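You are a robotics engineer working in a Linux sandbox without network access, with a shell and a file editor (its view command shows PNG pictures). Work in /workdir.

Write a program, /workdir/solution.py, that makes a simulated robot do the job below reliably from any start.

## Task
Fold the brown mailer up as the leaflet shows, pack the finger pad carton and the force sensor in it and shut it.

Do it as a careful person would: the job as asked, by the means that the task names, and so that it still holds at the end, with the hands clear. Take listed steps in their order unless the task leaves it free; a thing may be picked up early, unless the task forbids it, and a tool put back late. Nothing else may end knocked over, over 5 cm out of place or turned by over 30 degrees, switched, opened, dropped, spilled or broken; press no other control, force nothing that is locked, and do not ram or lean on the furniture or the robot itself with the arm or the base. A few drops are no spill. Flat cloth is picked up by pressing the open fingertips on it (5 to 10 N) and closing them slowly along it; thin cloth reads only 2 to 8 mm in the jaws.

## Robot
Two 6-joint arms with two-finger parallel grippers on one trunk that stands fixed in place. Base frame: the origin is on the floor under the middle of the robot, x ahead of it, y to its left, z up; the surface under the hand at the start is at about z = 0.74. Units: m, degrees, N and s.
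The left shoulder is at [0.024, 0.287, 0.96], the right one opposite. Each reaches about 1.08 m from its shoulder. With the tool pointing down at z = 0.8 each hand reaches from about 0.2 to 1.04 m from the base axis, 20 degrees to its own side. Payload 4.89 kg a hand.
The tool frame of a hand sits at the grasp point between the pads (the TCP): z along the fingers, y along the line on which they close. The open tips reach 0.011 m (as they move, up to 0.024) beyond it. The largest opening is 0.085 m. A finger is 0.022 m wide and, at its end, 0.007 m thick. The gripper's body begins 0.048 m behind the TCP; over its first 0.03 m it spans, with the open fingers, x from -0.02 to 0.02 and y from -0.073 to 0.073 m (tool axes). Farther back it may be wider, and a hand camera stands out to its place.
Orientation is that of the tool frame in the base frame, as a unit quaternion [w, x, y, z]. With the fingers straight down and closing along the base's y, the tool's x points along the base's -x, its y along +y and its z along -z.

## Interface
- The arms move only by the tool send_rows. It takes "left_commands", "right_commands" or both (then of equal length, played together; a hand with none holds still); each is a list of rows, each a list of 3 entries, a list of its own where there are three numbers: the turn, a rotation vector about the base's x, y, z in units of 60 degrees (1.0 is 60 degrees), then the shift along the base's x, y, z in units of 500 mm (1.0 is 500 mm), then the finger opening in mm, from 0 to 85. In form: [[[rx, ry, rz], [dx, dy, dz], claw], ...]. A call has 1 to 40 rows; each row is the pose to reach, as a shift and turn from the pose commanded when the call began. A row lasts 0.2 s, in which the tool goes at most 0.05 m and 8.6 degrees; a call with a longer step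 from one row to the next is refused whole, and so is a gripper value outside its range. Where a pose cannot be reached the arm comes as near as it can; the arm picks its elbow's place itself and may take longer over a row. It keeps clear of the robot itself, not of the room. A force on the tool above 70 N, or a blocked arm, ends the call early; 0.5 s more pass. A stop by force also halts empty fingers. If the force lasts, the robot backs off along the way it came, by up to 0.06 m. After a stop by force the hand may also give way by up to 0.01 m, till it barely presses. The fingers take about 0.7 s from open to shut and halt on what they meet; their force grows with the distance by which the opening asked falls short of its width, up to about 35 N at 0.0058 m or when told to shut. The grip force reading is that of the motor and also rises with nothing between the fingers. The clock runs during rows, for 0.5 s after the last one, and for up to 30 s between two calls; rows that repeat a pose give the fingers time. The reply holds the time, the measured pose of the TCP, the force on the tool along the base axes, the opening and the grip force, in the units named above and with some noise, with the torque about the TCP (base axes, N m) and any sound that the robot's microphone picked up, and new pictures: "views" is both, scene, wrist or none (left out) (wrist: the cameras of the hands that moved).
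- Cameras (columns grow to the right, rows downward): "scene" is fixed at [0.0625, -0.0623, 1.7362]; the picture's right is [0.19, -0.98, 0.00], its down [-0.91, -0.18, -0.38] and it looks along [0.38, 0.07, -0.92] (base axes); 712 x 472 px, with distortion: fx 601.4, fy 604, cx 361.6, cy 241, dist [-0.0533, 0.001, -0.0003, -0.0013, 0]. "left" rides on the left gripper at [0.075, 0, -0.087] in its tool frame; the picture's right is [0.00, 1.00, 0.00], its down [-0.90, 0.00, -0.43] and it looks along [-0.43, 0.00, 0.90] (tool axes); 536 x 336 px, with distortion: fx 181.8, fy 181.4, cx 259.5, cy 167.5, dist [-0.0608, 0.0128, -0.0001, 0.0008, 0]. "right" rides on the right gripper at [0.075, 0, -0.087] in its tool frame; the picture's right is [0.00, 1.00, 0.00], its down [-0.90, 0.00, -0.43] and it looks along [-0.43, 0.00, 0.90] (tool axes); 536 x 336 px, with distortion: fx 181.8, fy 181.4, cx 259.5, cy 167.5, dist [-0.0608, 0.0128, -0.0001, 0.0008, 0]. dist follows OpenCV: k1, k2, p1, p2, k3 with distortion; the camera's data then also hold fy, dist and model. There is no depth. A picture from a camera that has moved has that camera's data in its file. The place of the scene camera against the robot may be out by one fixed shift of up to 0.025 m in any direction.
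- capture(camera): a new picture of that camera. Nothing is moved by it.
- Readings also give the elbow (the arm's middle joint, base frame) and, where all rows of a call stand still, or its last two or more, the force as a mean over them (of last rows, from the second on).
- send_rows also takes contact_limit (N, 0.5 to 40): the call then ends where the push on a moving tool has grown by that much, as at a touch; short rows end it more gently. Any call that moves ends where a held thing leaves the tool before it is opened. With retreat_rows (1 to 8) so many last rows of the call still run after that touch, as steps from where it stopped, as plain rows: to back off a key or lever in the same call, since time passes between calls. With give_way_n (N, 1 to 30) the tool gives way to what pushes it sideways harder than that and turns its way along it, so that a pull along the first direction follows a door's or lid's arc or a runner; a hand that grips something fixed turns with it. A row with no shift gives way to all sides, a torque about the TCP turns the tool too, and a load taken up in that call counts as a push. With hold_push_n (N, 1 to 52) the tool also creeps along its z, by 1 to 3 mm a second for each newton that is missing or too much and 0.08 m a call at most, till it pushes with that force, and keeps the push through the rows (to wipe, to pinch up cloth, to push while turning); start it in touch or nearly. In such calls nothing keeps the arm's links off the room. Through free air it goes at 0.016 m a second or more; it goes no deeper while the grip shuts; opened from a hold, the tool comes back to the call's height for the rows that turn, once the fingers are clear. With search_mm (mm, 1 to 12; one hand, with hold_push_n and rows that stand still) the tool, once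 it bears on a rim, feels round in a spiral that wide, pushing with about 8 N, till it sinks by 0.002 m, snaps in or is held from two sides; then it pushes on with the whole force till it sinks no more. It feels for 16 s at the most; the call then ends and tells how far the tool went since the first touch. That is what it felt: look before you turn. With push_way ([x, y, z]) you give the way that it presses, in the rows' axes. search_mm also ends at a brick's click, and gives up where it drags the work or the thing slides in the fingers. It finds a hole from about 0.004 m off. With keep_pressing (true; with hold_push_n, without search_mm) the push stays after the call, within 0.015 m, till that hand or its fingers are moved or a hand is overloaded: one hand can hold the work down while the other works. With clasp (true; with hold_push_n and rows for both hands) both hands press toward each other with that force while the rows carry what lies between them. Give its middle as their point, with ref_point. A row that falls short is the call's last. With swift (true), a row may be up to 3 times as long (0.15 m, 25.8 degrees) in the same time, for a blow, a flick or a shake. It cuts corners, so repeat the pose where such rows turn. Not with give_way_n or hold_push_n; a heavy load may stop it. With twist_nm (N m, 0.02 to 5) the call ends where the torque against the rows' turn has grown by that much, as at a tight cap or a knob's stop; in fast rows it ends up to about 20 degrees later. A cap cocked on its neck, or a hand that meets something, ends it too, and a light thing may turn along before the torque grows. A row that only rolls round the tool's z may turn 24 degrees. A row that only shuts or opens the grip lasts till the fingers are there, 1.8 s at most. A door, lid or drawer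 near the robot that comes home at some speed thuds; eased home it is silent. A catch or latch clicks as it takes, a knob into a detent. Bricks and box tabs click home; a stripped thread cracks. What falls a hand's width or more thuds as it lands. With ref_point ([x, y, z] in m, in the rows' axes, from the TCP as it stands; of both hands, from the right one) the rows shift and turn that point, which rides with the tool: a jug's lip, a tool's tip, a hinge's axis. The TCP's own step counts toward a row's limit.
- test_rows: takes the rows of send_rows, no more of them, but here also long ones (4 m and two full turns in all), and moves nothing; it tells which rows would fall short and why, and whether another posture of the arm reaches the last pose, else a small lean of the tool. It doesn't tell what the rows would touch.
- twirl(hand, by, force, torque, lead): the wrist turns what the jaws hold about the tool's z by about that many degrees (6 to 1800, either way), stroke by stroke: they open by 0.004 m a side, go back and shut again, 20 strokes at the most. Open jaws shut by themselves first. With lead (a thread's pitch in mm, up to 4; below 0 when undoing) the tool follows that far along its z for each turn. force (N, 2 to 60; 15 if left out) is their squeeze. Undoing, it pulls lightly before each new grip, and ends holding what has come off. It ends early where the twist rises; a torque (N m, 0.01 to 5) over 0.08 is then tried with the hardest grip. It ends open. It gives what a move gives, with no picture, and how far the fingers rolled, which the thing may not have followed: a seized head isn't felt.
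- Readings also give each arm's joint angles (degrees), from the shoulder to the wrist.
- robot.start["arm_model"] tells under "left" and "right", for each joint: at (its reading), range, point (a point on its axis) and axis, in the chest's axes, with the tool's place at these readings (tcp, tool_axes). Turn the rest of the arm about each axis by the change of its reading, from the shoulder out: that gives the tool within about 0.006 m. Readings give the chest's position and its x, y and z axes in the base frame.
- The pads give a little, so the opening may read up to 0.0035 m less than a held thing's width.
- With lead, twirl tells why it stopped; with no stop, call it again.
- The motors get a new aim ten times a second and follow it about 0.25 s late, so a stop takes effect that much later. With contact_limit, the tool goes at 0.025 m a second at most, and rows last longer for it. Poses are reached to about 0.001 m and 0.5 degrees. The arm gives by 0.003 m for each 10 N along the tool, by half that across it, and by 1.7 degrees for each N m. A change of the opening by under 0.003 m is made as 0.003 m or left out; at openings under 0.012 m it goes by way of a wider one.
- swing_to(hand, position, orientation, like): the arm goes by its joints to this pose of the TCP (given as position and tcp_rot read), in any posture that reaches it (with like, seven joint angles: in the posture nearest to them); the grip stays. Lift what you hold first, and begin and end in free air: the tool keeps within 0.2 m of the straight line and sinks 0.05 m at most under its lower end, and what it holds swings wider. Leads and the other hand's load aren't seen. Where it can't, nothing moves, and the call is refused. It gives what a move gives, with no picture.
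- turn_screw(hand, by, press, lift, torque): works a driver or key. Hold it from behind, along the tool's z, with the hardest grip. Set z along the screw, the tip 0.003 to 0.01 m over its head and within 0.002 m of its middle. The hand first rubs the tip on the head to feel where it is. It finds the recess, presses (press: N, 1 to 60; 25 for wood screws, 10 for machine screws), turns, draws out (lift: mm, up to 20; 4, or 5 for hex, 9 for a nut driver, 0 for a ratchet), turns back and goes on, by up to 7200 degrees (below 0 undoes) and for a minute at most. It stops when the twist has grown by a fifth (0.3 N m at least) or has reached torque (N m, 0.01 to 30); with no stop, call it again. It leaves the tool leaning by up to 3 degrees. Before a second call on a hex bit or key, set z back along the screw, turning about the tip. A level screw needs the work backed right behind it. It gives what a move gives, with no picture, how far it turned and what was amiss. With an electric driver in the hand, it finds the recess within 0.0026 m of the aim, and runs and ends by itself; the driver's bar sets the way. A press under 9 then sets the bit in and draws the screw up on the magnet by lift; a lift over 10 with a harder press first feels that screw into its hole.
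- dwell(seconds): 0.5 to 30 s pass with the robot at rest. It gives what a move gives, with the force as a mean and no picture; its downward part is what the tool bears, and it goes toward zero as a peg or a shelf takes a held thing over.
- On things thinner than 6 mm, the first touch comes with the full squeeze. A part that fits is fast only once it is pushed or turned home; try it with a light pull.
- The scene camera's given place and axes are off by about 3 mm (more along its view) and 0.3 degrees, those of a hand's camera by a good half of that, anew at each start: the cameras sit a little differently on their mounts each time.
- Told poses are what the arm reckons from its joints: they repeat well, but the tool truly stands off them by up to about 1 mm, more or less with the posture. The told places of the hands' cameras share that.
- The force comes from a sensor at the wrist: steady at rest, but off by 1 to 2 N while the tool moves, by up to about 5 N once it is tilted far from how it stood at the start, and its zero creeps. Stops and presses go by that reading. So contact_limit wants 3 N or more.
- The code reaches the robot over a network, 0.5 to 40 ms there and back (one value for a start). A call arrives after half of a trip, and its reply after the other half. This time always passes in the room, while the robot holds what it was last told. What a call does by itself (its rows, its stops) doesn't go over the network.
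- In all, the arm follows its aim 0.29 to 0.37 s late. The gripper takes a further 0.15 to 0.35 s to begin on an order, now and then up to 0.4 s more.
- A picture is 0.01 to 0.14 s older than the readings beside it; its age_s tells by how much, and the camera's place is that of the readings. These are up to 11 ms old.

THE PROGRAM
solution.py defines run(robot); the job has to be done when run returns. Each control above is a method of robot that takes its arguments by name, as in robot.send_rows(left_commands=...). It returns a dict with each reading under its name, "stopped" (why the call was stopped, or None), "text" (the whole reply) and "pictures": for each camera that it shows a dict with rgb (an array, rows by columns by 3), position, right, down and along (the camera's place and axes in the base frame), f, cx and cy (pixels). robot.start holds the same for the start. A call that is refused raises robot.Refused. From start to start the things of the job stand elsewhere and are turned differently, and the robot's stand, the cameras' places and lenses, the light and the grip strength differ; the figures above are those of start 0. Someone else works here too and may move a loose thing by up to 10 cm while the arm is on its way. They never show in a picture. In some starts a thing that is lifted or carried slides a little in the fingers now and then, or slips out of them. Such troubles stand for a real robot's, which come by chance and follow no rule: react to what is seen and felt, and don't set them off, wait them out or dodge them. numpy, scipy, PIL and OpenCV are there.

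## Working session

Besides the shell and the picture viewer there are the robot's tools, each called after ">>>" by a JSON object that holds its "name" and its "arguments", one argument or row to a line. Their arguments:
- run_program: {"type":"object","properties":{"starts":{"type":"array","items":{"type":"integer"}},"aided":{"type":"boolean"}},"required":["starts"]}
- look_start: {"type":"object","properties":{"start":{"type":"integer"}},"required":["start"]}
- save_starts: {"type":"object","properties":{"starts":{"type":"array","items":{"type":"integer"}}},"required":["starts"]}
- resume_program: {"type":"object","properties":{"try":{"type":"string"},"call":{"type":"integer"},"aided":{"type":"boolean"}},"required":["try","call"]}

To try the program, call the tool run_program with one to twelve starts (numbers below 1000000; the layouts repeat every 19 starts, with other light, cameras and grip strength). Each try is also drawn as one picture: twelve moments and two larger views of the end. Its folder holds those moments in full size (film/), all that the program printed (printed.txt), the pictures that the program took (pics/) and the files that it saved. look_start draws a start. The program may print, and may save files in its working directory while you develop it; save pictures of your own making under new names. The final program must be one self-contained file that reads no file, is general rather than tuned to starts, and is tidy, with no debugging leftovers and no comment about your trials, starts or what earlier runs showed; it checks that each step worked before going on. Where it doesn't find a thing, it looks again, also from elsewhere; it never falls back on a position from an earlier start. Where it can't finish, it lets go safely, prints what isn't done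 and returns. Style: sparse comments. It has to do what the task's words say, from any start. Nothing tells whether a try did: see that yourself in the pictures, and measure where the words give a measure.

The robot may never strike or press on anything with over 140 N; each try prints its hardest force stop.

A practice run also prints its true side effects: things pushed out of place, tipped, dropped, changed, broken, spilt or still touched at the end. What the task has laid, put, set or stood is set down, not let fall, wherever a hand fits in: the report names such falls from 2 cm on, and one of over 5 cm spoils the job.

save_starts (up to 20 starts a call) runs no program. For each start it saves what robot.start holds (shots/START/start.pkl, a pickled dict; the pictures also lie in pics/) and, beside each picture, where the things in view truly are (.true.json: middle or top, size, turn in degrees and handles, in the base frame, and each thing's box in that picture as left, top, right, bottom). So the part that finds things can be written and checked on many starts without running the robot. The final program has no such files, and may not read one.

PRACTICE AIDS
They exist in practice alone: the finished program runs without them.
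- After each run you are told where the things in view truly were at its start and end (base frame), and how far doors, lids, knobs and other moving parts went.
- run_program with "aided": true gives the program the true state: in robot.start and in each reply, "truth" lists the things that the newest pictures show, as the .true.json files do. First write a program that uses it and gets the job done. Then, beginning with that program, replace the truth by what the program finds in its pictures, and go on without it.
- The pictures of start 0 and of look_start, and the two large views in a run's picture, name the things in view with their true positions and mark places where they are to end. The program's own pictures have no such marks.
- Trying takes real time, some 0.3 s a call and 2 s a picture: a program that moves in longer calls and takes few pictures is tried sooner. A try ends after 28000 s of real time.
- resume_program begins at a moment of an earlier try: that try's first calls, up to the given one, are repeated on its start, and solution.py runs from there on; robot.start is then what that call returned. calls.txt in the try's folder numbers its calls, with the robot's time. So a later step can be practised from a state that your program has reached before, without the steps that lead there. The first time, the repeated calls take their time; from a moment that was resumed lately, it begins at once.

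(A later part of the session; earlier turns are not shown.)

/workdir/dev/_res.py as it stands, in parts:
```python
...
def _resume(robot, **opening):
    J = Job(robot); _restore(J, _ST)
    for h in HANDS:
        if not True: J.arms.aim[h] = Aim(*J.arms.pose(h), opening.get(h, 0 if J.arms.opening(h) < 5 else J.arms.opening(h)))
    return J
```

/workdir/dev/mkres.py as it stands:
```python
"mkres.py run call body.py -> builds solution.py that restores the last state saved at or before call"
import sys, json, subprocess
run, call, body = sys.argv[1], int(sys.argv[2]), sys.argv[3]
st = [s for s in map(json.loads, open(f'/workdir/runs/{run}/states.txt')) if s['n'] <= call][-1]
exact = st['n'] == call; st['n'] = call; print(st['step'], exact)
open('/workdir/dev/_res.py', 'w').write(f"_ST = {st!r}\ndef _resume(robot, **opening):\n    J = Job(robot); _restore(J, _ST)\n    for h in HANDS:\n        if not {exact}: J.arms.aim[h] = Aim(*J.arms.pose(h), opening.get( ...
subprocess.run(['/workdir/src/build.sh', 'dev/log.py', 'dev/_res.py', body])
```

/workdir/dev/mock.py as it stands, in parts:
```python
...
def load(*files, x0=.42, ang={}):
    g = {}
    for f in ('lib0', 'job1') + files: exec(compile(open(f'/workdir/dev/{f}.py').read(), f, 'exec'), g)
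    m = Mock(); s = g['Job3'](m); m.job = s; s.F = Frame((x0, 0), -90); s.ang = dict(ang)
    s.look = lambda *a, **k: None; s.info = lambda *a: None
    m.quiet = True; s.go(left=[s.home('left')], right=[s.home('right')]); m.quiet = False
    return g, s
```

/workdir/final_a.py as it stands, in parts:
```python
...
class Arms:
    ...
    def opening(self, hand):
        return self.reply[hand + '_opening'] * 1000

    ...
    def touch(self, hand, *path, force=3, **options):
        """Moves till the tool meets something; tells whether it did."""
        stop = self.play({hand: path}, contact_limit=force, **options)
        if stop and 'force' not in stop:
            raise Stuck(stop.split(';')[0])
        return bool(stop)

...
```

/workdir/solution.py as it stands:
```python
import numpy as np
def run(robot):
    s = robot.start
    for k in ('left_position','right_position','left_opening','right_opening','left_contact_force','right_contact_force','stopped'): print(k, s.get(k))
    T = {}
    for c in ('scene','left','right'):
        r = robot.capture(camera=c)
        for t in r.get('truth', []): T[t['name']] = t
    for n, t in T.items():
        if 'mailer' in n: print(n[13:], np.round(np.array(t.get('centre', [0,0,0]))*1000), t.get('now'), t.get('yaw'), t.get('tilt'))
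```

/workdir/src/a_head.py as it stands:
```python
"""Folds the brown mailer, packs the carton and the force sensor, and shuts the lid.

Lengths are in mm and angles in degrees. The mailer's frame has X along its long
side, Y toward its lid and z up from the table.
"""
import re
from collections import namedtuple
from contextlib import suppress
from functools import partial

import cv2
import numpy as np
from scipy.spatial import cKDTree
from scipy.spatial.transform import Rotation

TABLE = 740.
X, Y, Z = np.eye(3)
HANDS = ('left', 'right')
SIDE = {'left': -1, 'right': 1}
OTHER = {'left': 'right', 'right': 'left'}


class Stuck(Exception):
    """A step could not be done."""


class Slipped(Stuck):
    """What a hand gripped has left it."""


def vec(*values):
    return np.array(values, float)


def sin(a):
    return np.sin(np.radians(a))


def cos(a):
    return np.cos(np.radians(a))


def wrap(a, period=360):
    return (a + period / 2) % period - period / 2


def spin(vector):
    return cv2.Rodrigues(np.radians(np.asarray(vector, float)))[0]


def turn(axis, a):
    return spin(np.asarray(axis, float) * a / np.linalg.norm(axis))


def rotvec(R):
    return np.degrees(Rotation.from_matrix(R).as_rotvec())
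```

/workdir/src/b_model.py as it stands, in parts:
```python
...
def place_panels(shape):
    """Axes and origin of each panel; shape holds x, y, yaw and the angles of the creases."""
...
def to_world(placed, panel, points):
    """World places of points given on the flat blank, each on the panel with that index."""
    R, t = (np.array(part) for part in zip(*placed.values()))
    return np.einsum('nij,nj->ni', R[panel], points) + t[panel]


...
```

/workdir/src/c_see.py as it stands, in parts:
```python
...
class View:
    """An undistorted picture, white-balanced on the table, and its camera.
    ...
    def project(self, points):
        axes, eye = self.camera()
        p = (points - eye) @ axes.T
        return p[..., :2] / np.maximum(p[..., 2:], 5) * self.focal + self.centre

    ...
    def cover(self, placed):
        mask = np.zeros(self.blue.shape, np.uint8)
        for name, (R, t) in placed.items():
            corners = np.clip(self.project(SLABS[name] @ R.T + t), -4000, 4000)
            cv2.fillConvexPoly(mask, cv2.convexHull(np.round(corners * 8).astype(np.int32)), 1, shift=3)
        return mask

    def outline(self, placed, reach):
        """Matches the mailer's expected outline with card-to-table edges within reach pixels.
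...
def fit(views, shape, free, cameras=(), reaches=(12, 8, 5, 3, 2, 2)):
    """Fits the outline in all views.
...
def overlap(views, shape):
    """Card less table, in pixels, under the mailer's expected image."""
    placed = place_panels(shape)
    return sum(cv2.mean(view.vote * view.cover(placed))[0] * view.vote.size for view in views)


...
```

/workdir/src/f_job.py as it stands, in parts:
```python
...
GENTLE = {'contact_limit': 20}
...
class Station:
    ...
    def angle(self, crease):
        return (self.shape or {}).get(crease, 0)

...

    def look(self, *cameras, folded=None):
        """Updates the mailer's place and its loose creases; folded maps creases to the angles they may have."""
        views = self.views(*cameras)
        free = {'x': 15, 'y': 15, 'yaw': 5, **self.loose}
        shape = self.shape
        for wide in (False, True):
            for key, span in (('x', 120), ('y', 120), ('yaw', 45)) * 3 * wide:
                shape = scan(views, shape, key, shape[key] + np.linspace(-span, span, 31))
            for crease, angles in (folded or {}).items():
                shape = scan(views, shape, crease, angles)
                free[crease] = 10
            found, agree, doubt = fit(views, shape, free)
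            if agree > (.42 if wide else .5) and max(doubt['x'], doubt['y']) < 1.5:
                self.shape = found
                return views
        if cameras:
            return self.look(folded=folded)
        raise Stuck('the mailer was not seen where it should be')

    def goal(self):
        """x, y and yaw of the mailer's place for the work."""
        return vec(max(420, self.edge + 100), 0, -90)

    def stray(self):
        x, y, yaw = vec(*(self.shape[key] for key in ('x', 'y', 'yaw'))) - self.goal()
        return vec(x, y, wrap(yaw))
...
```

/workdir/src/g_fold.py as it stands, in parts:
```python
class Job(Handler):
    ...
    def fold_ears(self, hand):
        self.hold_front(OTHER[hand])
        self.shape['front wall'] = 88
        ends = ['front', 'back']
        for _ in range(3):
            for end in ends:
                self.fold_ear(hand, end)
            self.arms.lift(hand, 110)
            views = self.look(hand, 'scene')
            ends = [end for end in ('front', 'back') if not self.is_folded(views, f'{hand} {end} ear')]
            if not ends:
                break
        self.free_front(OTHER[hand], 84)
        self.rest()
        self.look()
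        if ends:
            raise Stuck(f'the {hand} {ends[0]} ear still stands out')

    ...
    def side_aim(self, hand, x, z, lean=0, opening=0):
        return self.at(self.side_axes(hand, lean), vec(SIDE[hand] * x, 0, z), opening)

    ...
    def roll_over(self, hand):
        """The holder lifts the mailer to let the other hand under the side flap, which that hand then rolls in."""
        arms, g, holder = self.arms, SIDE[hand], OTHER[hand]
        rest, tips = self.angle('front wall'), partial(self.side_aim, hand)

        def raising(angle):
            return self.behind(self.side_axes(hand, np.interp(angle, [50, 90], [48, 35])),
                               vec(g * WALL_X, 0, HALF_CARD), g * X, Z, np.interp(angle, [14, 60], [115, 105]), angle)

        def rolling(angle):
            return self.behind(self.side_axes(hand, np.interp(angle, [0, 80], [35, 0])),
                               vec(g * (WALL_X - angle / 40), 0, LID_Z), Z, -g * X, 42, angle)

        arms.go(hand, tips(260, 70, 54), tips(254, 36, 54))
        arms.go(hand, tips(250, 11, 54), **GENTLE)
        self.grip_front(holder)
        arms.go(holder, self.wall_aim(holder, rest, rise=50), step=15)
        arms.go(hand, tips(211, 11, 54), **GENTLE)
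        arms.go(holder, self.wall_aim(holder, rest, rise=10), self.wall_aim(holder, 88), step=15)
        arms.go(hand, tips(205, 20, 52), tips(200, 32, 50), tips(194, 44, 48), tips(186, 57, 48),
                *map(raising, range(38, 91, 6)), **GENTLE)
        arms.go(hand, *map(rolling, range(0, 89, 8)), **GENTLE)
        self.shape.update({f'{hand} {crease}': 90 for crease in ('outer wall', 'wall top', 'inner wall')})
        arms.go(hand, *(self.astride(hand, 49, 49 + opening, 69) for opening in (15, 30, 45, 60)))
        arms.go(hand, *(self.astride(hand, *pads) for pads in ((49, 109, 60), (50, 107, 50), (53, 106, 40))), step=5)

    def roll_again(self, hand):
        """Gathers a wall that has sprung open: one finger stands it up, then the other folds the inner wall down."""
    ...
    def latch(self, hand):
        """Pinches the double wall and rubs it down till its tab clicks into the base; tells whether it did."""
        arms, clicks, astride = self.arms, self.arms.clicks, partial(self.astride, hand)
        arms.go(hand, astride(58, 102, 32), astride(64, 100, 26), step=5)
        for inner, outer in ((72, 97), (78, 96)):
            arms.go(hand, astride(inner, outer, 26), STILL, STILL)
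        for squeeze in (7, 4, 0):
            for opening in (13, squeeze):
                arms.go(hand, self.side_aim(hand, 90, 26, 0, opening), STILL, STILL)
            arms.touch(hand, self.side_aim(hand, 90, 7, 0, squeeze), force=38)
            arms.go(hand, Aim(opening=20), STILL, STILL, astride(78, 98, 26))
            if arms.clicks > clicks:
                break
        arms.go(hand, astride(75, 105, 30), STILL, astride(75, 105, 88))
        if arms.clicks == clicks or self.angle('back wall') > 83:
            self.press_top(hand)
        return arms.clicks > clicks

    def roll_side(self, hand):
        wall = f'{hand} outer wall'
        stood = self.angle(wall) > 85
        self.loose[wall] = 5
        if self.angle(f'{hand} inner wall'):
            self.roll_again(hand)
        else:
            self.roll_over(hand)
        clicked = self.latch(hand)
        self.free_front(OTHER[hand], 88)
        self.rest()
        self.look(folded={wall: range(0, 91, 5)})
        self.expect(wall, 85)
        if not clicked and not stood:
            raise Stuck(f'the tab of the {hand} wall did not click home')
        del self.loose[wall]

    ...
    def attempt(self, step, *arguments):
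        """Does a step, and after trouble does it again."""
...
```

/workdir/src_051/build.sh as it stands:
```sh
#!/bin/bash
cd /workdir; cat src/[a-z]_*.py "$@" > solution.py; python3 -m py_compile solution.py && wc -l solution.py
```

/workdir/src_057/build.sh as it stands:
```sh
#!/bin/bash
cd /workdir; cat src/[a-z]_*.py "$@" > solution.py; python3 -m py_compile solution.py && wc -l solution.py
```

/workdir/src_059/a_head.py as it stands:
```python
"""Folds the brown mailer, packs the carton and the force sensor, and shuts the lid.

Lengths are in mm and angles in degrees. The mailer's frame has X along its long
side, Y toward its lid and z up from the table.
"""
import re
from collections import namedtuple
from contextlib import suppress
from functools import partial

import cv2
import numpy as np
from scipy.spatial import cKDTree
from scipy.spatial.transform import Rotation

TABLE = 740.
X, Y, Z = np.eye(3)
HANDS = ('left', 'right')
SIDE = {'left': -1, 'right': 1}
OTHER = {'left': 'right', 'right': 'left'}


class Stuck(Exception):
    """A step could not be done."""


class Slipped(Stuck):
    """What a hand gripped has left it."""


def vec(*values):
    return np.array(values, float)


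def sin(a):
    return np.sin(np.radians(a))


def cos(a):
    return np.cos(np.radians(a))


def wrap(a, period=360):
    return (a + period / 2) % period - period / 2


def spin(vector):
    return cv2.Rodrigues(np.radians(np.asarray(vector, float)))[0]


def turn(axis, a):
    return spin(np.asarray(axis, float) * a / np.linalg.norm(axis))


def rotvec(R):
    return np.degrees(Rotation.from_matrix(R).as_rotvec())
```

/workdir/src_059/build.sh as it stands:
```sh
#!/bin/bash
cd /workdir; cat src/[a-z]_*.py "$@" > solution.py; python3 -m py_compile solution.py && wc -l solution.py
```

>>> {"name": "resume_program", "arguments": {
  "try": "060_start102",
  "call": 192,
  "aided": true
}}

```text
start 102: the program ran to its end; ended at 403 s after 3 calls; force stops 0; side effects: spares mailer front is still touched; spares mailer left inner is still touched; picture: runs/063_start102/film.png
truly, at the start (base frame, m): brown mailer middle [0.472, 0.091, 0.741], turned -96.0 degrees; finger pad carton middle [0.645, -0.217, 0.749], turned 154.0 degrees; brown mailer inside top [0.476, 0.091, 0.743], turned -96.0 degrees; force sensor middle [0.596, 0.273, 0.749], turned 17.0 degrees; brown mailer left inner wall middle [0.493, 0.284, 0.741], turned to -0.0 degrees (shut 90.0, open 0.0); brown mailer right inner wall middle [0.451, -0.102, 0.741], turned to -0.0 degrees (shut 90.0, open 0.0); brown mailer left wall top middle [0.489, 0.25, 0.741], turned to -0.0 degrees (shut 90.0, open 0.0); brown mailer right wall top middle [0.454, -0.068, 0.741], turned to -0.0 degrees (shut 90.0, open 0.0); brown mailer right back ear middle [0.536, -0.027, 0.741], turned to 0.0 degrees (shut 90.0, open 0.0); brown mailer right lid wing middle [0.613, -0.03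, 0.741], turned to 0.0 degrees (shut 90.0, open 0.0); brown mailer right outer wall middle [0.458, -0.033, 0.741], turned to -0.0 degrees (shut 90.0, open 0.0); brown mailer left outer wall middle [0.485, 0.215, 0.741], turned to -0.0 degrees (shut 90.0, open 0.0); brown mailer left back ear middle [0.56, 0.192, 0.741], turned to 0.0 degrees (shut 90.0, open 0.0); brown mailer left lid wing middle [0.636, 0.178, 0.741], turned to 0.0 degrees (shut 90.0, open 0.0); brown mailer left front ear middle [0.408, 0.209, 0.741], turned to -0.0 degrees (shut 90.0, open 0.0); brown mailer right front ear middle [0.384, -0.01, 0.741], turned to -0.0 degrees (shut 90.0, open 0.0)
truly, at the end (base frame, m): brown mailer middle [0.421, -0.009, 0.743], turned -93.0 degrees; finger pad carton middle [0.645, -0.217, 0.749], turned 154.0 degrees; brown mailer inside top [0.425, -0.01, 0.745], turned -93.0 degrees; force sensor middle [0.596, 0.273, 0.749], turned 17.0 degrees; brown mailer left inner wall middle [0.431, 0.181, 0.766], turned to 4.7 degrees (shut 90.0, open 0.0); brown mailer front wall middle [0.373, -0.006, 0.773], turned to 90.0 degrees (shut 90.0, open 0.0); brown mailer right wall top middle [0.413, -0.099, 0.806], turned to 94.8 degrees (shut 90.0, open 0.0); brown mailer left wall top middle [0.43, 0.149, 0.755], turned to 5.4 degrees (shut 90.0, open 0.0); brown mailer right inner wall middle [0.415, -0.095, 0.775], turned to 84.5 degrees (shut 90.0, open 0.0); brown mailer right outer wall middle [0.414, -0.103, 0.775], turned to 89.6 degrees (shut 90.0, open 0.0); brown mailer back wall middle [0.466, -0.012, 0.777], turned to 90.8 degrees (shut 90.0, open 0.0); brown mailer left outer wall middle [0.428, 0.115, 0.749], turned to 9.8 degrees (shut 90.0,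 open 0.0); brown mailer lid middle [0.462, -0.012, 0.853], turned to 0.3 degrees (shut 90.0, open 0.0); brown mailer right lid wing middle [0.455, -0.116, 0.852], turned to 0.9 degrees (shut 90.0, open 0.0); brown mailer left front ear middle [0.399, 0.081, 0.772], turned to 93.2 degrees (shut 90.0, open 0.0); brown mailer left back ear middle [0.451, 0.081, 0.774], turned to 84.2 degrees (shut 90.0, open 0.0)
truly, parts that move: brown mailer left inner wall turns from 90 (shut) to 0 (open) degrees: -0 at the start, -0.1 to 4.7 on the way, 4.7 at the end; brown mailer right inner wall turns from 90 (shut) to 0 (open) degrees: -0 at the start, -0 to 84.5 on the way, 84.5 at the end; brown mailer left wall top turns from 90 (shut) to 0 (open) degrees: -0 at the start, -0 to 5.4 on the way, 5.4 at the end; brown mailer right wall top turns from 90 (shut) to 0 (open) degrees: -0 at the start, -0 to 94.8 on the way, 94.8 at the end; brown mailer right back ear turns from 90 (shut) to 0 (open) degrees: 0 at the start, 0 to 0 on the way, 0 at the end; brown mailer right lid wing turns from 90 (shut) to 0 (open) degrees: 0 at the start, 0 to 0.9 on the way, 0.9 at the end; brown mailer right outer wall turns from 90 (shut) to 0 (open) degrees: -0 at the start, -0 to 89.6 on the way, 89.6 at the end; brown mailer left outer wall turns from 90 (shut) to 0 (open) degrees: -0 at the start, -0 to 9.8 on the way, 9.8 at the end
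left_position [0.434, 0.2205, 0.7655]
right_position [0.3704, -0.0432, 0.7995]
left_opening 0.0
right_opening 0.0028
left_contact_force [-0.4, -0.2, -0.5]
right_contact_force [0.5, 0.3, -0.4]
stopped None
 [421.  -9. 743.] None -93.0 2
inside [0 0 0] None -93.0 None
left inner wall [431. 181. 766.] 4.7 None None
front wall [373.  -6. 773.] 90.0 None None
right wall top [413. -99. 806.] 94.8 None None
left wall top [430. 149. 755.] 5.4 None None
right inner wall [415. -95. 775.] 84.5 None None
right outer wall [ 414. -103.  775.] 89.6 None None
back wall [466. -12. 777.] 90.8 None None
left outer wall [428. 115. 749.] 9.8 None None
lid [462. -12. 853.] 0.3 None None
right lid wing [ 455. -116.  852.] 0.9 None None
left front ear [399.  81. 772.] 93.2 None None
left back ear [451.  81. 774.] 84.2 None None
```

>>> {"name": "resume_program", "arguments": {
  "try": "060_start102",
  "call": 193,
  "aided": true
}}

```text
start 102: the program ran to its end; ended at 410 s after 3 calls; force stops 0; side effects: spares mailer front is still touched; spares mailer left inner is still touched; picture: runs/064_start102/film.png
truly, at the start (base frame, m): brown mailer middle [0.472, 0.091, 0.741], turned -96.0 degrees; finger pad carton middle [0.645, -0.217, 0.749], turned 154.0 degrees; brown mailer inside top [0.476, 0.091, 0.743], turned -96.0 degrees; force sensor middle [0.596, 0.273, 0.749], turned 17.0 degrees; brown mailer left inner wall middle [0.493, 0.284, 0.741], turned to -0.0 degrees (shut 90.0, open 0.0); brown mailer right inner wall middle [0.451, -0.102, 0.741], turned to -0.0 degrees (shut 90.0, open 0.0); brown mailer left wall top middle [0.489, 0.25, 0.741], turned to -0.0 degrees (shut 90.0, open 0.0); brown mailer right wall top middle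 [0.454, -0.068, 0.741], turned to -0.0 degrees (shut 90.0, open 0.0); brown mailer right back ear middle [0.536, -0.027, 0.741], turned to 0.0 degrees (shut 90.0, open 0.0); brown mailer right lid wing middle [0.613, -0.03, 0.741], turned to 0.0 degrees (shut 90.0, open 0.0); brown mailer right outer wall middle [0.458, -0.033, 0.741], turned to -0.0 degrees (shut 90.0, open 0.0); brown mailer left outer wall middle [0.485, 0.215, 0.741], turned to -0.0 degrees (shut 90.0, open 0.0); brown mailer left back ear middle [0.56, 0.192, 0.741], turned to 0.0 degrees (shut 90.0, open 0.0); brown mailer left lid wing middle [0.636, 0.178, 0.741], turned to 0.0 degrees (shut 90.0, open 0.0); brown mailer left front ear middle [0.408, 0.209, 0.741], turned to -0.0 degrees (shut 90.0, open 0.0); brown mailer right front ear middle [0.384, -0.01, 0.741], turned to -0.0 degrees (shut 90.0, open 0.0)
truly, at the end (base frame, m): brown mailer middle [0.421, -0.01, 0.743], turned -93.0 degrees; finger pad carton middle [0.645, -0.217, 0.749], turned 154.0 degrees; brown mailer inside top [0.425, -0.01, 0.745], turned -93.0 degrees; force sensor middle [0.596, 0.273, 0.749], turned 17.0 degrees; brown mailer left inner wall middle [0.424, 0.093, 0.842], turned to 5.7 degrees (shut 90.0, open 0.0); brown mailer front wall middle [0.374, -0.007, 0.773], turned to 89.7 degrees (shut 90.0, open 0.0); brown mailer left lid wing middle [0.469, 0.093, 0.851], turned to 0.1 degrees (shut 90.0, open 0.0); brown mailer left wall top middle [0.425, 0.094, 0.809], turned to 6.5 degrees (shut 90.0, open 0.0); brown mailer right wall top middle [0.414, -0.099, 0.806], turned to 94.8 degrees (shut 90.0, open 0.0); brown mailer right inner wall middle [0.415, -0.096, 0.775], turned to 84.5 degrees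 (shut 90.0, open 0.0); brown mailer right outer wall middle [0.415, -0.103, 0.775], turned to 89.6 degrees (shut 90.0, open 0.0); brown mailer left outer wall middle [0.426, 0.089, 0.774], turned to 80.9 degrees (shut 90.0, open 0.0); brown mailer left back ear middle [0.452, 0.079, 0.773], turned to 88.7 degrees (shut 90.0, open 0.0); brown mailer left front ear middle [0.399, 0.081, 0.772], turned to 93.2 degrees (shut 90.0, open 0.0); brown mailer back wall middle [0.466, -0.012, 0.776], turned to 90.5 degrees (shut 90.0, open 0.0); brown mailer lid middle [0.463, -0.012, 0.852], turned to 0.3 degrees (shut 90.0, open 0.0)
truly, parts that move: brown mailer left inner wall turns from 90 (shut) to 0 (open) degrees: -0 at the start, -0.1 to 5.7 on the way, 5.7 at the end; brown mailer right inner wall turns from 90 (shut) to 0 (open) degrees: -0 at the start, -0 to 84.5 on the way, 84.5 at the end; brown mailer left wall top turns from 90 (shut) to 0 (open) degrees: -0 at the start, -0 to 6.5 on the way, 6.5 at the end; brown mailer right wall top turns from 90 (shut) to 0 (open) degrees: -0 at the start, -0 to 94.8 on the way, 94.8 at the end; brown mailer right back ear turns from 90 (shut) to 0 (open) degrees: 0 at the start, 0 to 0 on the way, 0 at the end; brown mailer right lid wing turns from 90 (shut) to 0 (open) degrees: 0 at the start, 0 to 0.9 on the way, 0.9 at the end; brown mailer right outer wall turns from 90 (shut) to 0 (open) degrees: -0 at the start, -0 to 89.6 on the way, 89.6 at the end; brown mailer left outer wall turns from 90 (shut) to 0 (open) degrees: -0 at the start, -0 to 80.9 on the way, 80.9 at the end
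left_position [0.4259, 0.1128, 0.8648]
right_position [0.3707, -0.0435, 0.7997]
left_opening 0.0
right_opening 0.0028
left_contact_force [-0.3, 0.3, 0.1]
right_contact_force [-0.6, -0.7, -1.0]
stopped None
 [421. -10. 743.] None -93.0 2
inside [0 0 0] None -93.0 None
left inner wall [424.  93. 842.] 5.7 None None
front wall [374.  -7. 773.] 89.7 None None
left lid wing [469.  93. 851.] 0.1 None None
left wall top [425.  94. 809.] 6.5 None None
right wall top [414. -99. 806.] 94.8 None None
right inner wall [415. -96. 775.] 84.5 None None
right outer wall [ 415. -103.  775.] 89.6 None None
left outer wall [426.  89. 774.] 80.9 None None
left back ear [452.  79. 773.] 88.7 None None
left front ear [399.  81. 772.] 93.2 None None
back wall [466. -12. 776.] 90.5 None None
lid [463. -12. 852.] 0.3 None None
```

```bash
cd /workdir && ls runs/064_start102/film; python3 -c "
from PIL import Image
import glob
a=Image.open('runs/060_start102/film/06_410s.png'); b=Image.open(sorted(glob.glob('runs/064_start102/film/*'))[-1]); c=Image.open('runs/060_start102/film/07_469s.png')
W=Image.new('RGB',(1800,640))
for i,im in enumerate((a,b,c)): W.paste(im.crop((270,140,450,332)).resize((600,640),Image.LANCZOS),(600*i,0))
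W.save('v/cmp.png')"; ls runs/060_start102/pics | grep png | tr '\n' ' ' | cut -c1-1500
```

```text
00_398s.png
01_398s.png
02_398s.png
03_410s.png
04_410s.png
05_410s.png
06_410s.png
07_410s.png
08_410s.png
09_410s.png
10_410s.png
11_410s.png
000_left.png 000_right.png 000_scene.png 001_scene.png 002_left.png 003_right.png 005_left.png 006_right.png 010_left.png 011_right.png 013_left.png 014_right.png 016_scene.png 020_left.png 021_scene.png 023_left.png 024_scene.png 031_left.png 032_scene.png 035_scene.png 036_left.png 037_right.png 054_scene.png 055_left.png 056_right.png 068_scene.png 069_left.png 070_right.png 093_right.png 094_scene.png 109_scene.png 110_left.png 111_right.png 128_left.png 129_scene.png 132_scene.png 133_left.png 134_right.png 151_right.png 152_scene.png 155_scene.png 156_left.png 157_right.png 187_scene.png 188_left.png 189_right.png 206_scene.png 207_left.png 208_right.png 213_scene.png 214_left.png 215_right.png 251_scene.png 252_left.png 253_right.png 255_scene.png 256_left.png 257_right.png 264_scene.png 265_left.png 266_right.png 269_scene.png 270_left.png 271_right.png 301_scene.png 302_left.png 303_right.png 305_scene.png 306_left.png 307_right.png 337_scene.png 338_left.png 339_right.png 341_scene.png 342_left.png 343_right.png 373_scene.png 374_left.png 375_right.png 377_scene.png 378_left.png 379_right.png 409_scene.png 410_left.png 411_right.png 413_scene.png 414_left.png 415_right.png 445_scene.png 446_left.png 447_right.png 
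```

View /workdir/v/cmp.png

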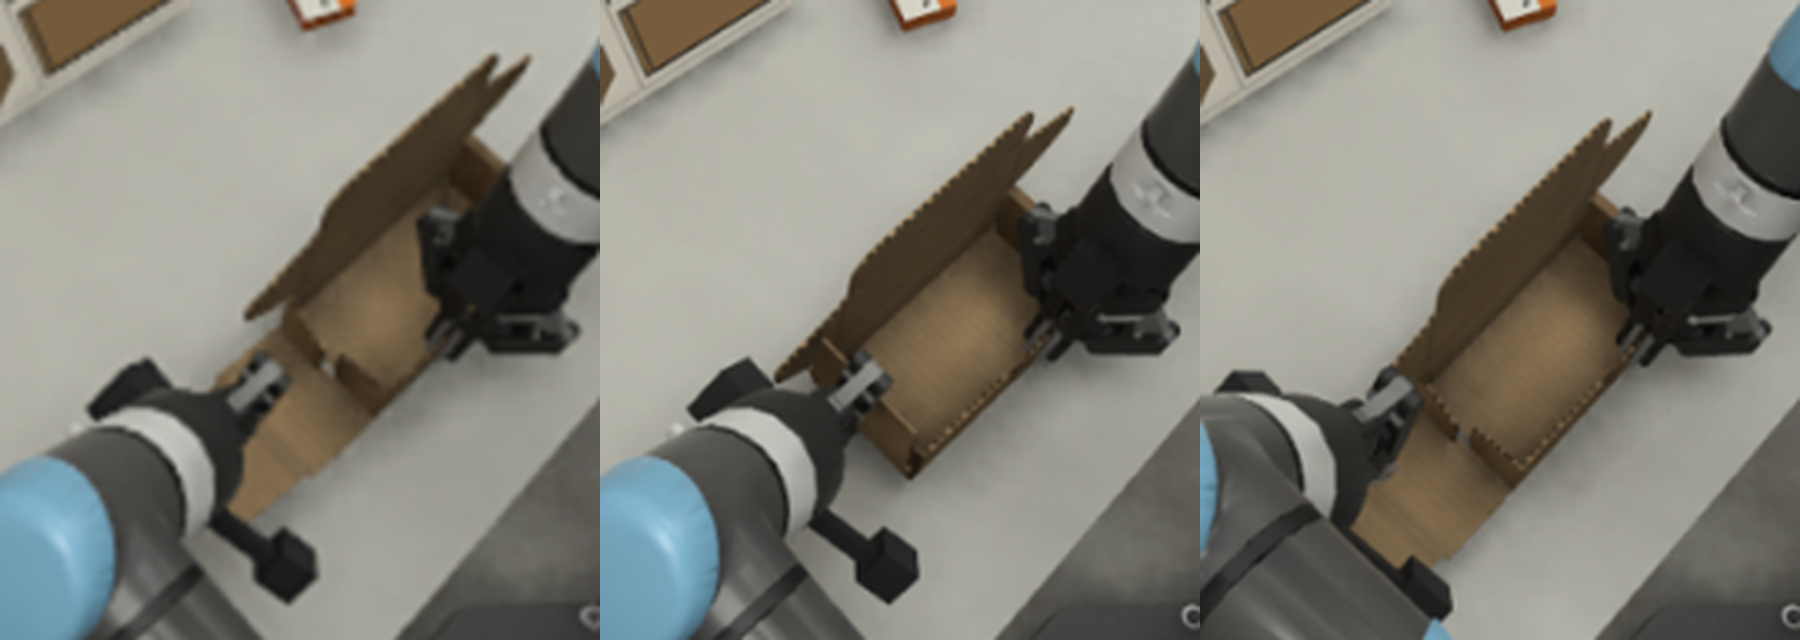

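```bash
cd /workdir && grep -B3 "> roll_again" runs/0[45]*_start*/log.txt | grep -E "look" | cut -c1-330 | head -12; echo; ls dev; ls runs/061_start100/pics | grep png | tr '\n' ' ' | cut -c1-1800; echo; grep -hE "^\[[0-9]+ [0-9]+s\] look" runs/057_start*/log.txt runs/061_start*/log.txt | sed -E 's/^\[[0-9]+ [0-9]+s\] look ([a-z ]*)\[.*agree ([0-9.]+).*fits ([0-9]+).*/\1 \2 \3/' | awk '{k=(NF==2)?"all":$1; v=$(NF-1); n[k]++; if(v<.55) low[k]=low[k]" "v} END{for(k in n) print k,n[k],low[k]}'
```

```text
runs/049_start7/log.txt-[148 327s] look  [428.1  -1.9 -89.2] fw=82.2 bw=69.3 l=0.3 t=-0.4 lfe=85.0 lbe=85.0 rfe=85.0 rbe=85.0 row=44.3 rwt=90.0 riw=90.0 agree 0.62 doubt [0.2 0.2 0.1 0.3 0.6 1.1 1.2 1. ] fits 1 | ERR [-0.8  0.2  0.1] z-0 t0 lbe=84.2 lfe=91.0 rbe=83.7 rfe=89.0 riw=31.1 row=48.6 rwt=45.7

_res.py
chk.py
e1.py
e2.py
e3.py
e4.py
e5.py
e6.py
e7.py
ed.py
job1.py
job2.py
job3.py
job4.py
job4_ok.py
lg.sh
lh.sh
lib0.py
log.py
m.py
mkres.py
mock.py
mock2.py
model.py
peek.py
r1.py
sheet.py
sum.sh
t_cal.py
t_mock.py
t_out.py
tr.py
vis0.py
vt.py
x.py
x_body.py
000_left.png 000_right.png 000_scene.png 001_scene.png 002_left.png 003_right.png 005_left.png 006_right.png 010_left.png 011_right.png 014_left.png 015_right.png 016_scene.png 019_left.png 021_left.png 031_left.png 034_right.png 037_right.png 047_right.png 052_right.png 053_scene.png 055_right.png 056_scene.png 068_right.png 069_scene.png 071_right.png 072_scene.png 084_right.png 085_scene.png 087_right.png 088_scene.png 095_right.png 096_scene.png 099_scene.png 100_left.png 101_right.png 107_left.png 108_scene.png 110_left.png 111_scene.png 118_left.png 119_scene.png 121_scene.png 122_left.png 123_right.png 138_scene.png 139_left.png 140_right.png 151_scene.png 152_left.png 153_right.png 174_right.png 175_scene.png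 189_scene.png 190_left.png 191_right.png 207_left.png 208_scene.png 211_scene.png 212_left.png 213_right.png 229_right.png 230_scene.png 231_scene.png 232_left.png 233_right.png 239_scene.png 240_left.png 241_right.png 258_right.png 259_scene.png 260_scene.png 261_left.png 262_right.png 268_scene.png 269_left.png 270_right.png 271_scene.png 272_left.png 273_right.png 274_scene.png 275_left.png 276_right.png 292_right.png 293_scene.png 294_scene.png 295_left.png 296_right.png 302_scene.png 303_left.png 304_right.png 305_scene.png 306_left.png 307_right.png 308_scene.png 309_left.png 310_right.png 326_right.png 327_scene.png 328_scene.png 329_left.png 330_right.png 336_scene.png 337_left.png 338_right.png 339_scene.png 340_left.png 341_right.png 342_scene.png 343_left.png 344_right.png 360_right.png 361_scene.png 364_scene.png 365_left.png 366_right.png 390_scene.png 391_left.png 392_right.png 405_scene.png 406_left.png 407_right.png 412_scene.png 413_left.png 414_right.png 441_scene.png 442_left.png 443_right.png 444_left.png 446_scene.png 447_left.png 448_r

[54 1 
left 54  0.51 0.51 0.45 0.46
right 41  0.51 0.42
all 276  0.47
```

```bash
cd /workdir && cat > dev/ov.py <<'E'
"ov.py run_start call_n 'shape overrides' pics... : overlay of matches"
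import sys, json, numpy as np, cv2
from PIL import Image
src = ''.join(open(f'/workdir/src/{n}').read() for n in ('a_head.py', 'b_model.py', 'c_see.py'))
exec(src)
run, n = sys.argv[1], int(sys.argv[2])
st = [s for s in map(json.loads, open(f'/workdir/runs/{run}/states.txt')) if s['n'] <= n][-1]
shape = {**st['shape'], **eval(sys.argv[3])}
views = []
for p in sys.argv[4:]:
    d = json.load(open(f'/workdir/runs/{run}/pics/{p}.json')); d['rgb'] = np.array(Image.open(f'/workdir/runs/{run}/pics/{p}.png'))
    views.append((View(d, np.array(st['fixes'][p.split('_')[1]])), p))
free = {'x': 15, 'y': 15, 'yaw': 5, **st['loose']}
shape, agree, doubt = fit([v for v, _ in views], shape, free); print(agree, {k: round(v, 1) for k, v in shape.items()})
out = []
for v, p in views:
    placed = place_panels(shape); S = 2 if 'scene' not in p else 4
    im = cv2.resize(np.clip(v.rgb * 200, 0, 255).astype(np.uint8), None, fx=S, fy=S, interpolation=cv2.INTER_CUBIC)
    m = cv2.resize(v.cover(placed), None, fx=S, fy=S, interpolation=cv2.INTER_NEAREST)
    cs, _ = cv2.findContours(m, cv2.RETR_LIST, cv2.CHAIN_APPROX_NONE); cv2.drawContours(im, cs, -1, (0, 0, 255), 1)
    panel, pts, nor, pix, cnt = v.outline(placed, 2)
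    miss = ((v.project(to_world(placed, panel, pts)) - pix) * nor).sum(1)
    for q, e in zip(pix, miss): cv2.circle(im, tuple(np.round((q + .5) * S).astype(int)), 2, (0, 255, 0) if abs(e) < 1 else (255, 0, 0), -1)
    print(p, cnt, len(pix), (abs(miss) < 1).sum())
    if 'scene' in p:
        c = v.project(vec(shape['x'], shape['y'], 780)) * S; x, y = np.maximum(c.astype(int) - (536, 336), 0); im = im[y:y + 672, x:x + 1072]
    out.append(np.pad(im, ((0, 672 - im.shape[0]), (0, 1072 - im.shape[1]), (0, 0))))
Image.fromarray(np.vstack(out)).save('/workdir/v/ov.png')
E
python3 dev/ov.py 061_start100 198 "{'right back ear':85,'right front ear':85}" 229_right 230_scene
```

```text
0.3377777777777778 {'x': np.float64(419.5), 'y': np.float64(-3.4), 'yaw': np.float64(-92.7), 'front wall': np.float64(88.3), 'back wall': np.float64(69.7), 'lid': np.float64(1.3), 'tuck': np.float64(-0.9), 'left front ear': 85.0, 'left back ear': 85.0, 'right front ear': 85, 'right back ear': 85}
229_right 158 114 111
230_scene 292 43 39
```

View /workdir/v/ov.png

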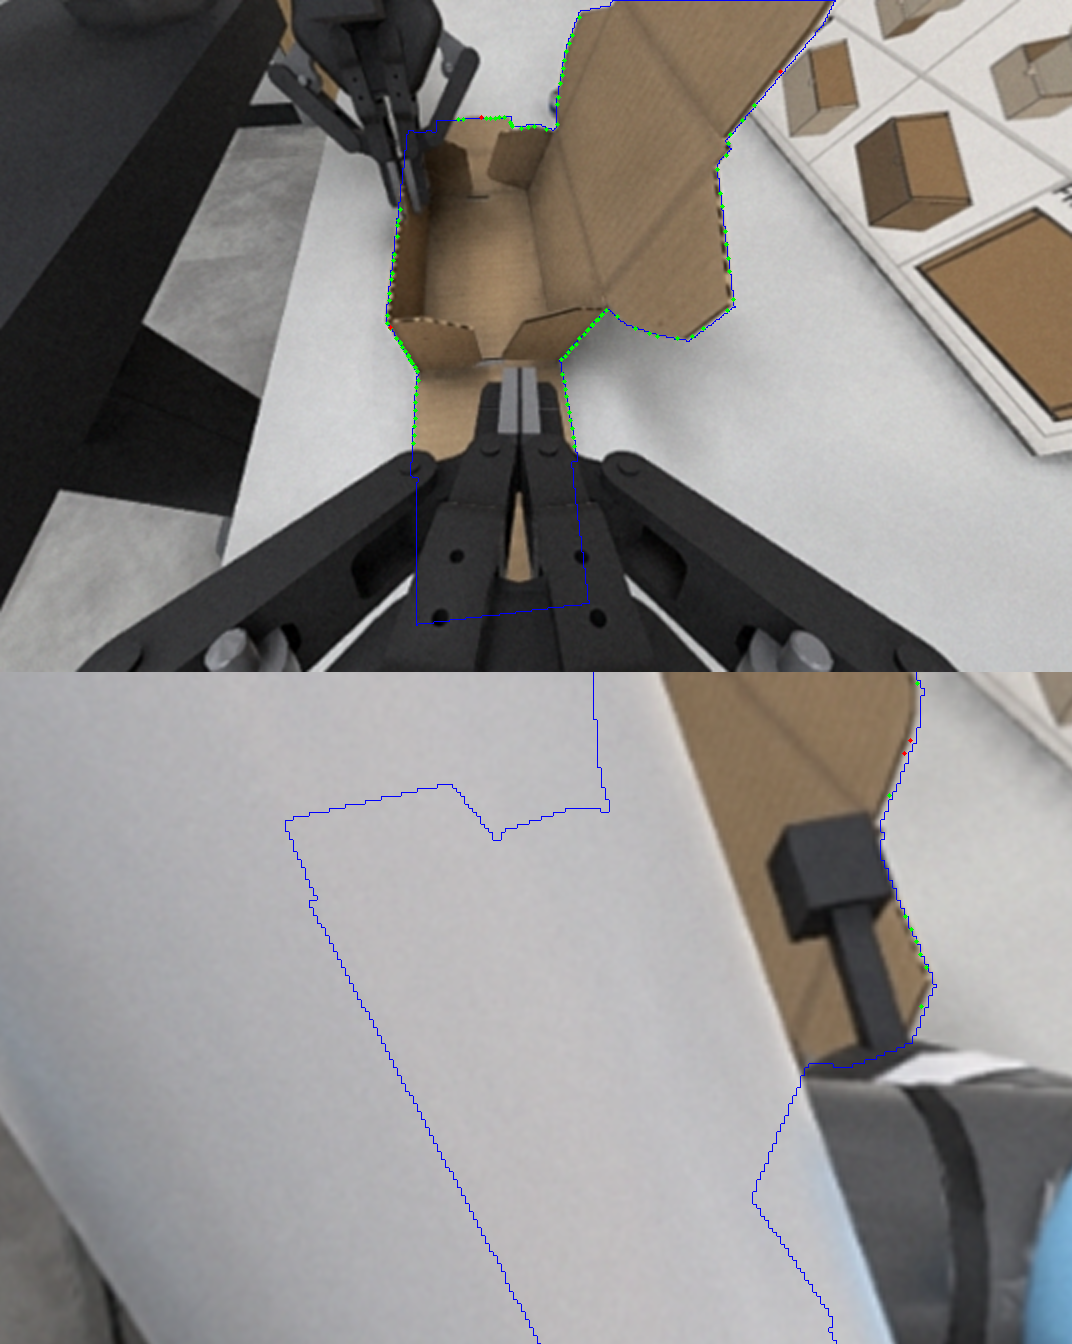

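```bash
cd /workdir && cat > dev/t_ear.py <<'E'
import sys, json, glob, re, os, numpy as np, cv2
from PIL import Image
exec(''.join(open(f'/workdir/src/{n}').read() for n in ('a_head.py', 'b_model.py', 'c_see.py')))
for run in sys.argv[1:]:
    caps = [int(l.split()[0]) for l in open(run + '/calls.txt') if 'capture' in l]
    pics = [p[:-4] for p in sorted(glob.glob(run + '/pics/*.png')) if not os.path.basename(p).startswith('000')]
    if len(caps) != len(pics): print(run, len(caps), len(pics)); continue
    pic = dict(zip(caps, pics)); states = list(map(json.loads, open(run + '/states.txt')))
    res = []
    for l in open(run + '/log.txt'):
        m = re.match(r'\[(\d+) \d+s\] +fold_ears \d+ s', l)
        if not m: continue
        n = int(m.group(1)); st = [s for s in states if s['n'] <= n][-1]
        if n + 1 not in pic: continue
        hand = pic[n + 1].split('_')[-1]
        if hand == 'scene': continue
        d = json.load(open(pic[n + 1] + '.json')); d['rgb'] = np.array(Image.open(pic[n + 1] + '.png'))
        v = [View(d, np.array(st['fixes'][hand]))]
        shape = {**st['shape'], f'{hand} front ear': 85, f'{hand} back ear': 85}
        f, agree, doubt = fit(v, shape, {'x': 15, 'y': 15, 'yaw': 5, **st['loose']})
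        ears = [[int(overlap(v, {**f, e: a}) - overlap(v, {**f, e: 85})) for a in (20, 0)] for e in (f'{hand} front ear', f'{hand} back ear')]
        res.append(f"{hand[0]} {agree:.2f} d{max(doubt['x'], doubt['y']):.1f} m{np.hypot(f['x']-shape['x'], f['y']-shape['y']):.1f} {ears}")
    print(run[-8:], ' | '.join(res[:3]))
E
python3 dev/t_ear.py runs/057_start* runs/061_start*; grep -hE "latch 1[0-9]+ s 3 " runs/057_start*/log.txt | head -0; for f in runs/057_start*/log.txt runs/061_start*/log.txt; do awk '/> latch/{h=substr($NF,1,1); k=0; on=1} on&&/ latch [0-9]+ s/{k++; if(k==4||k==5){ if(h=="l"){match($0,/ l \[[^]]*\] o[0-9.]+/)} else {match($0,/ r \[[^]]*\] o[0-9.]+/)}; s=substr($0,RSTART,RLENGTH); sub(/.* o/,"",s); printf "%s%s", s, (k==4?"/":" ")}}' $f; done
```

```text
_start12 l 0.79 d0.5 m0.5 [[-88, -527], [-340, -753]] | r 0.73 d0.4 m0.2 [[-92, -535], [-381, -832]]
_start15 l 0.75 d0.5 m2.6 [[-105, -559], [-341, -725]] | r 0.74 d0.4 m1.3 [[-90, -560], [-374, -846]]
_start18 l 0.64 d0.4 m2.1 [[-103, -545], [-371, -797]] | r 0.70 d0.4 m1.5 [[-120, -576], [-368, -815]]
_start21 l 0.64 d0.4 m1.1 [[-80, -516], [-365, -763]] | r 0.74 d0.4 m1.0 [[-90, -548], [-384, -842]]
_start27 l 0.75 d0.5 m2.2 [[-118, -584], [-304, -710]] | r 0.61 d0.4 m0.9 [[-112, -584], [-399, -858]]
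_start28 l 0.66 d0.5 m0.9 [[-91, -552], [-296, -736]] | r 0.71 d0.4 m1.9 [[-93, -547], [-466, -918]]
_start30 l 0.52 d0.5 m3.1 [[-100, -543], [-286, -675]] | r 0.61 d0.4 m1.1 [[-97, -553], [-376, -832]]
_start32 l 0.82 d0.5 m0.5 [[-89, -549], [-295, -695]] | r 0.71 d0.4 m0.3 [[-87, -546], [-336, -782]]
_start33 l 0.70 d0.4 m0.8 [[-131, -615], [-391, -840]] | r 0.66 d0.7 m1.3 [[-87, -546], [-197, -605]]
_start35 l 0.73 d0.5 m1.2 [[-105, -570], [-336, -747]] | r 0.66 d0.4 m0.7 [[-99, -555], [-309, -766]]
_start45 l 0.77 d0.5 m0.3 [[-95, -558], [-345, -770]] | r 0.72 d0.4 m1.3 [[-116, -569], [-447, -889]]
start100 l 0.80 d0.5 m1.1 [[-92, -533], [-396, -789]] | r 0.71 d0.4 m1.3 [[-100, -550], [-441, -880]] | r 0.70 d0.4 m1.0 [[-89, -540], [-479, -915]]
start102 l 0.82 d0.4 m3.0 [[-76, -525], [-338, -752]] | r 0.68 d0.5 m1.1 [[-112, -577], [-448, -905]]
14.3/9.3 14.9/9.3 16.8/9.2 14.7/9.2 13.5/13.5 16.8/9.3 14.3/9.3 14.9/9.3 14.3/14.3 12.3/12.3 14.5/9.3 14.8/9.6 14.1/9.1 17.3/9.7 11.6/11.6 19.1/19.1 14.0/9.6 16.1/9.1 14.8/9.1 15.2/9.1 14.8/9.4 15.1/9.7 13.7/9.4 14.4/9.4 17.5/9.1 16.4/9.1 
```

```bash
cd /workdir && for f in runs/05[0-9]_start*/log.txt runs/061_start*/log.txt; do awk -v f=$f '/^\[[0-9]+ [0-9]+s\] > /{st=$4} /^\[[0-9]+ [0-9]+s\] look/{match($0,/agree [0-9.]+/); a=substr($0,RSTART+6,RLENGTH-6)+0; match($0,/fits [0-9]+/); n=substr($0,RSTART+5,RLENGTH-5)+0; k=st"/"(($4~/left|right/)?"hand":"all"); print k,a,n}' $f; done | awk '{n[$1]++; if(!($1 in m)||$2<m[$1])m[$1]=$2; if($2<.56)l[$1]++; if($3>1)w[$1]++} END{for(k in n) print k,n[k],"min",m[k],"low",l[k]+0,"wide",w[k]+0}' | sort
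```

```text
fold_ear/all 58 min 0.6 low 0 wide 0
fold_ear/hand 46 min 0.42 low 1 wide 1
fold_tuck/all 21 min 0.59 low 0 wide 0
fold_wing/all 42 min 0.62 low 0 wide 0
latch/all 21 min 0.65 low 0 wide 0
pack/all 42 min 0.62 low 0 wide 0
pick/all 86 min 0.47 low 1 wide 1
pinch/all 87 min 0.57 low 0 wide 1
pinch/hand 128 min 0 low 7 wide 3
press_top/all 50 min 0.6 low 0 wide 0
put_aside/all 2 min 0.74 low 0 wide 0
raise_back/all 23 min 0.58 low 0 wide 0
raise_back/hand 23 min 0.51 low 2 wide 0
roll_side/all 3 min 0.76 low 0 wide 0
shut_lid/all 28 min 0.54 low 1 wide 2
stand_back/all 37 min 0.58 low 0 wide 0
```

```bash
cd /workdir && cat dev/ed.py; cat > /tmp/e.py <<'E'
def rep(f, a, b):
    s = open(f).read(); assert s.count(a) == 1, (f, a, s.count(a)); open(f, 'w').write(s.replace(a, b))
F, G = 'src/f_job.py', 'src/g_fold.py'
rep(F, '''    def look(self, *cameras, folded=None):
        """Updates the mailer's place and its loose creases; folded maps creases to the angles they may have."""
        views = self.views(*cameras)
        free = {''', '''    def match(self, views, folded):
        """Fits the mailer about where it was, or else farther off; tells whether that worked."""
        free = {''')
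rep(F, '''in (folded or {}).items():''', '''in folded.items():''')
rep(F, '''                self.shape = found
                return views
        if cameras:
            return self.look(folded=folded)
        raise''', '''                self.shape = found
                return True
        return False

    def look(self, *cameras, folded=None):
        """Updates the mailer's place and its loose creases; folded maps creases to the angles they may have."""
        # The last choice leaves out the scene camera, to which an arm in the way looks like table.
        for choice in dict.fromkeys((cameras, (), HANDS)):
            views = self.views(*choice)
            if self.match(views, folded or {}):
                return views
        raise''')
rep(G, '''views = self.look(hand, 'scene')
            ends''', '''views = self.look(hand)
            ends''')
rep(G, '''(50, 107, 50), (53, 106, 40))), step=5)''', '''(50, 107, 50), (53, 106, 40))),
                step=5, **GENTLE)''')
rep(G, '''            arms.touch(hand, self.side_aim(hand, 90, 7''', '''            if squeeze == 7 and arms.opening(hand) < 8:
                raise Stuck(f'the {hand} wall is not between the fingers')
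            arms.touch(hand, self.side_aim(hand, 90, 7''')
rep(G, '''        if self.angle(f'{hand} inner wall'):
            self.roll_again(hand)
        else:
            self.roll_over(hand)''', '''        if self.angle(f'{hand} inner wall') and self.angle(wall) > 25:
            self.roll_again(hand)
        else:
            self.shape.update({f'{hand} wall top': 0, f'{hand} inner wall': 0})
            self.roll_over(hand)''')
E
python3 /tmp/e.py; grep -n "" runs/061_start102/states.txt | cut -c1-50 | sed -n 14,26p; cat dev/x.py | head -30
```

```text
def sub(p, *pairs):
    s=open(p).read()
    for a,b in pairs:
        assert s.count(a)==1,(p,a,s.count(a)); s=s.replace(a,b)
    open(p,'w').write(s)
def between(p, a, b, new):
    s=open(p).read(); i=s.index(a); j=s.index(b,i) if b else len(s); open(p,'w').write(s[:i]+new+s[j:])
14:{"step": "hold_front left", "n": 110, "shape": 
15:{"step": "fold_ear right front", "n": 114, "sha
16:{"step": "fold_ear right back", "n": 118, "shap
17:{"step": "roll_side right", "n": 130, "shape": 
18:{"step": "latch right", "n": 142, "shape": {"x"
19:{"step": "stand_back ", "n": 155, "shape": {"x"
20:{"step": "press_top right", "n": 170, "shape": 
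21:{"step": "roll_side left", "n": 177, "shape": {
22:{"step": "latch left", "n": 189, "shape": {"x":
23:{"step": "press_top left", "n": 197, "shape": {
24:{"step": "pack force sensor", "n": 205, "shape"
25:{"step": "put_in force sensor left", "n": 210, 
26:{"step": "pick force sensor left", "n": 210, "s
def run(robot):
    job = Job(robot)
    job.attempt(job.survey)
    left = {'pinch': 2, 'fold_ear': 2}
    def flaky(name):
        f = getattr(Job, name)
        def g(J, *a):
            r = f(J, *a)
            if left[name]:
                left[name] -= 1; raise Stuck('injected')
            return r
        setattr(Job, name, g)
    flaky('pinch'); flaky('fold_ear')
    for step in ((job.fold_front,), (job.fold_back,), (job.fold_ears, 'left'), (job.fold_ears, 'right')):
        job.attempt(*step)
```

```bash
cd /workdir && cat > dev/x.py <<'E'
def run(robot):
    J = _resume(robot)
    aim = Job.wall_aim; st = {'n': 0}
    def wa(J, hand, angle, opening=0, r=36, rise=0, **k):
        if rise == 50: st['n'] += 1
        if st['n'] == 1 and st.get('on', True):
            if rise == 50: st['shift'] = True
            a = aim(J, hand, angle, opening, r, 0, **k)
            return a._replace(point=a.point + turn(Z, J.shape['yaw']) @ vec(40, 0, 0))
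        return aim(J, hand, angle, opening, r, rise, **k)
    Job.wall_aim = wa
    rec = Job.recover
    def r2(J, thorough):
        st['on'] = False; rec(J, thorough)
    Job.recover = r2
    J.attempt(J.roll_side, 'left')
    print('done')
E
python3 dev/mkres.py 061_start102 177 dev/x.py
```

```text
1561 solution.py
roll_side left True
```

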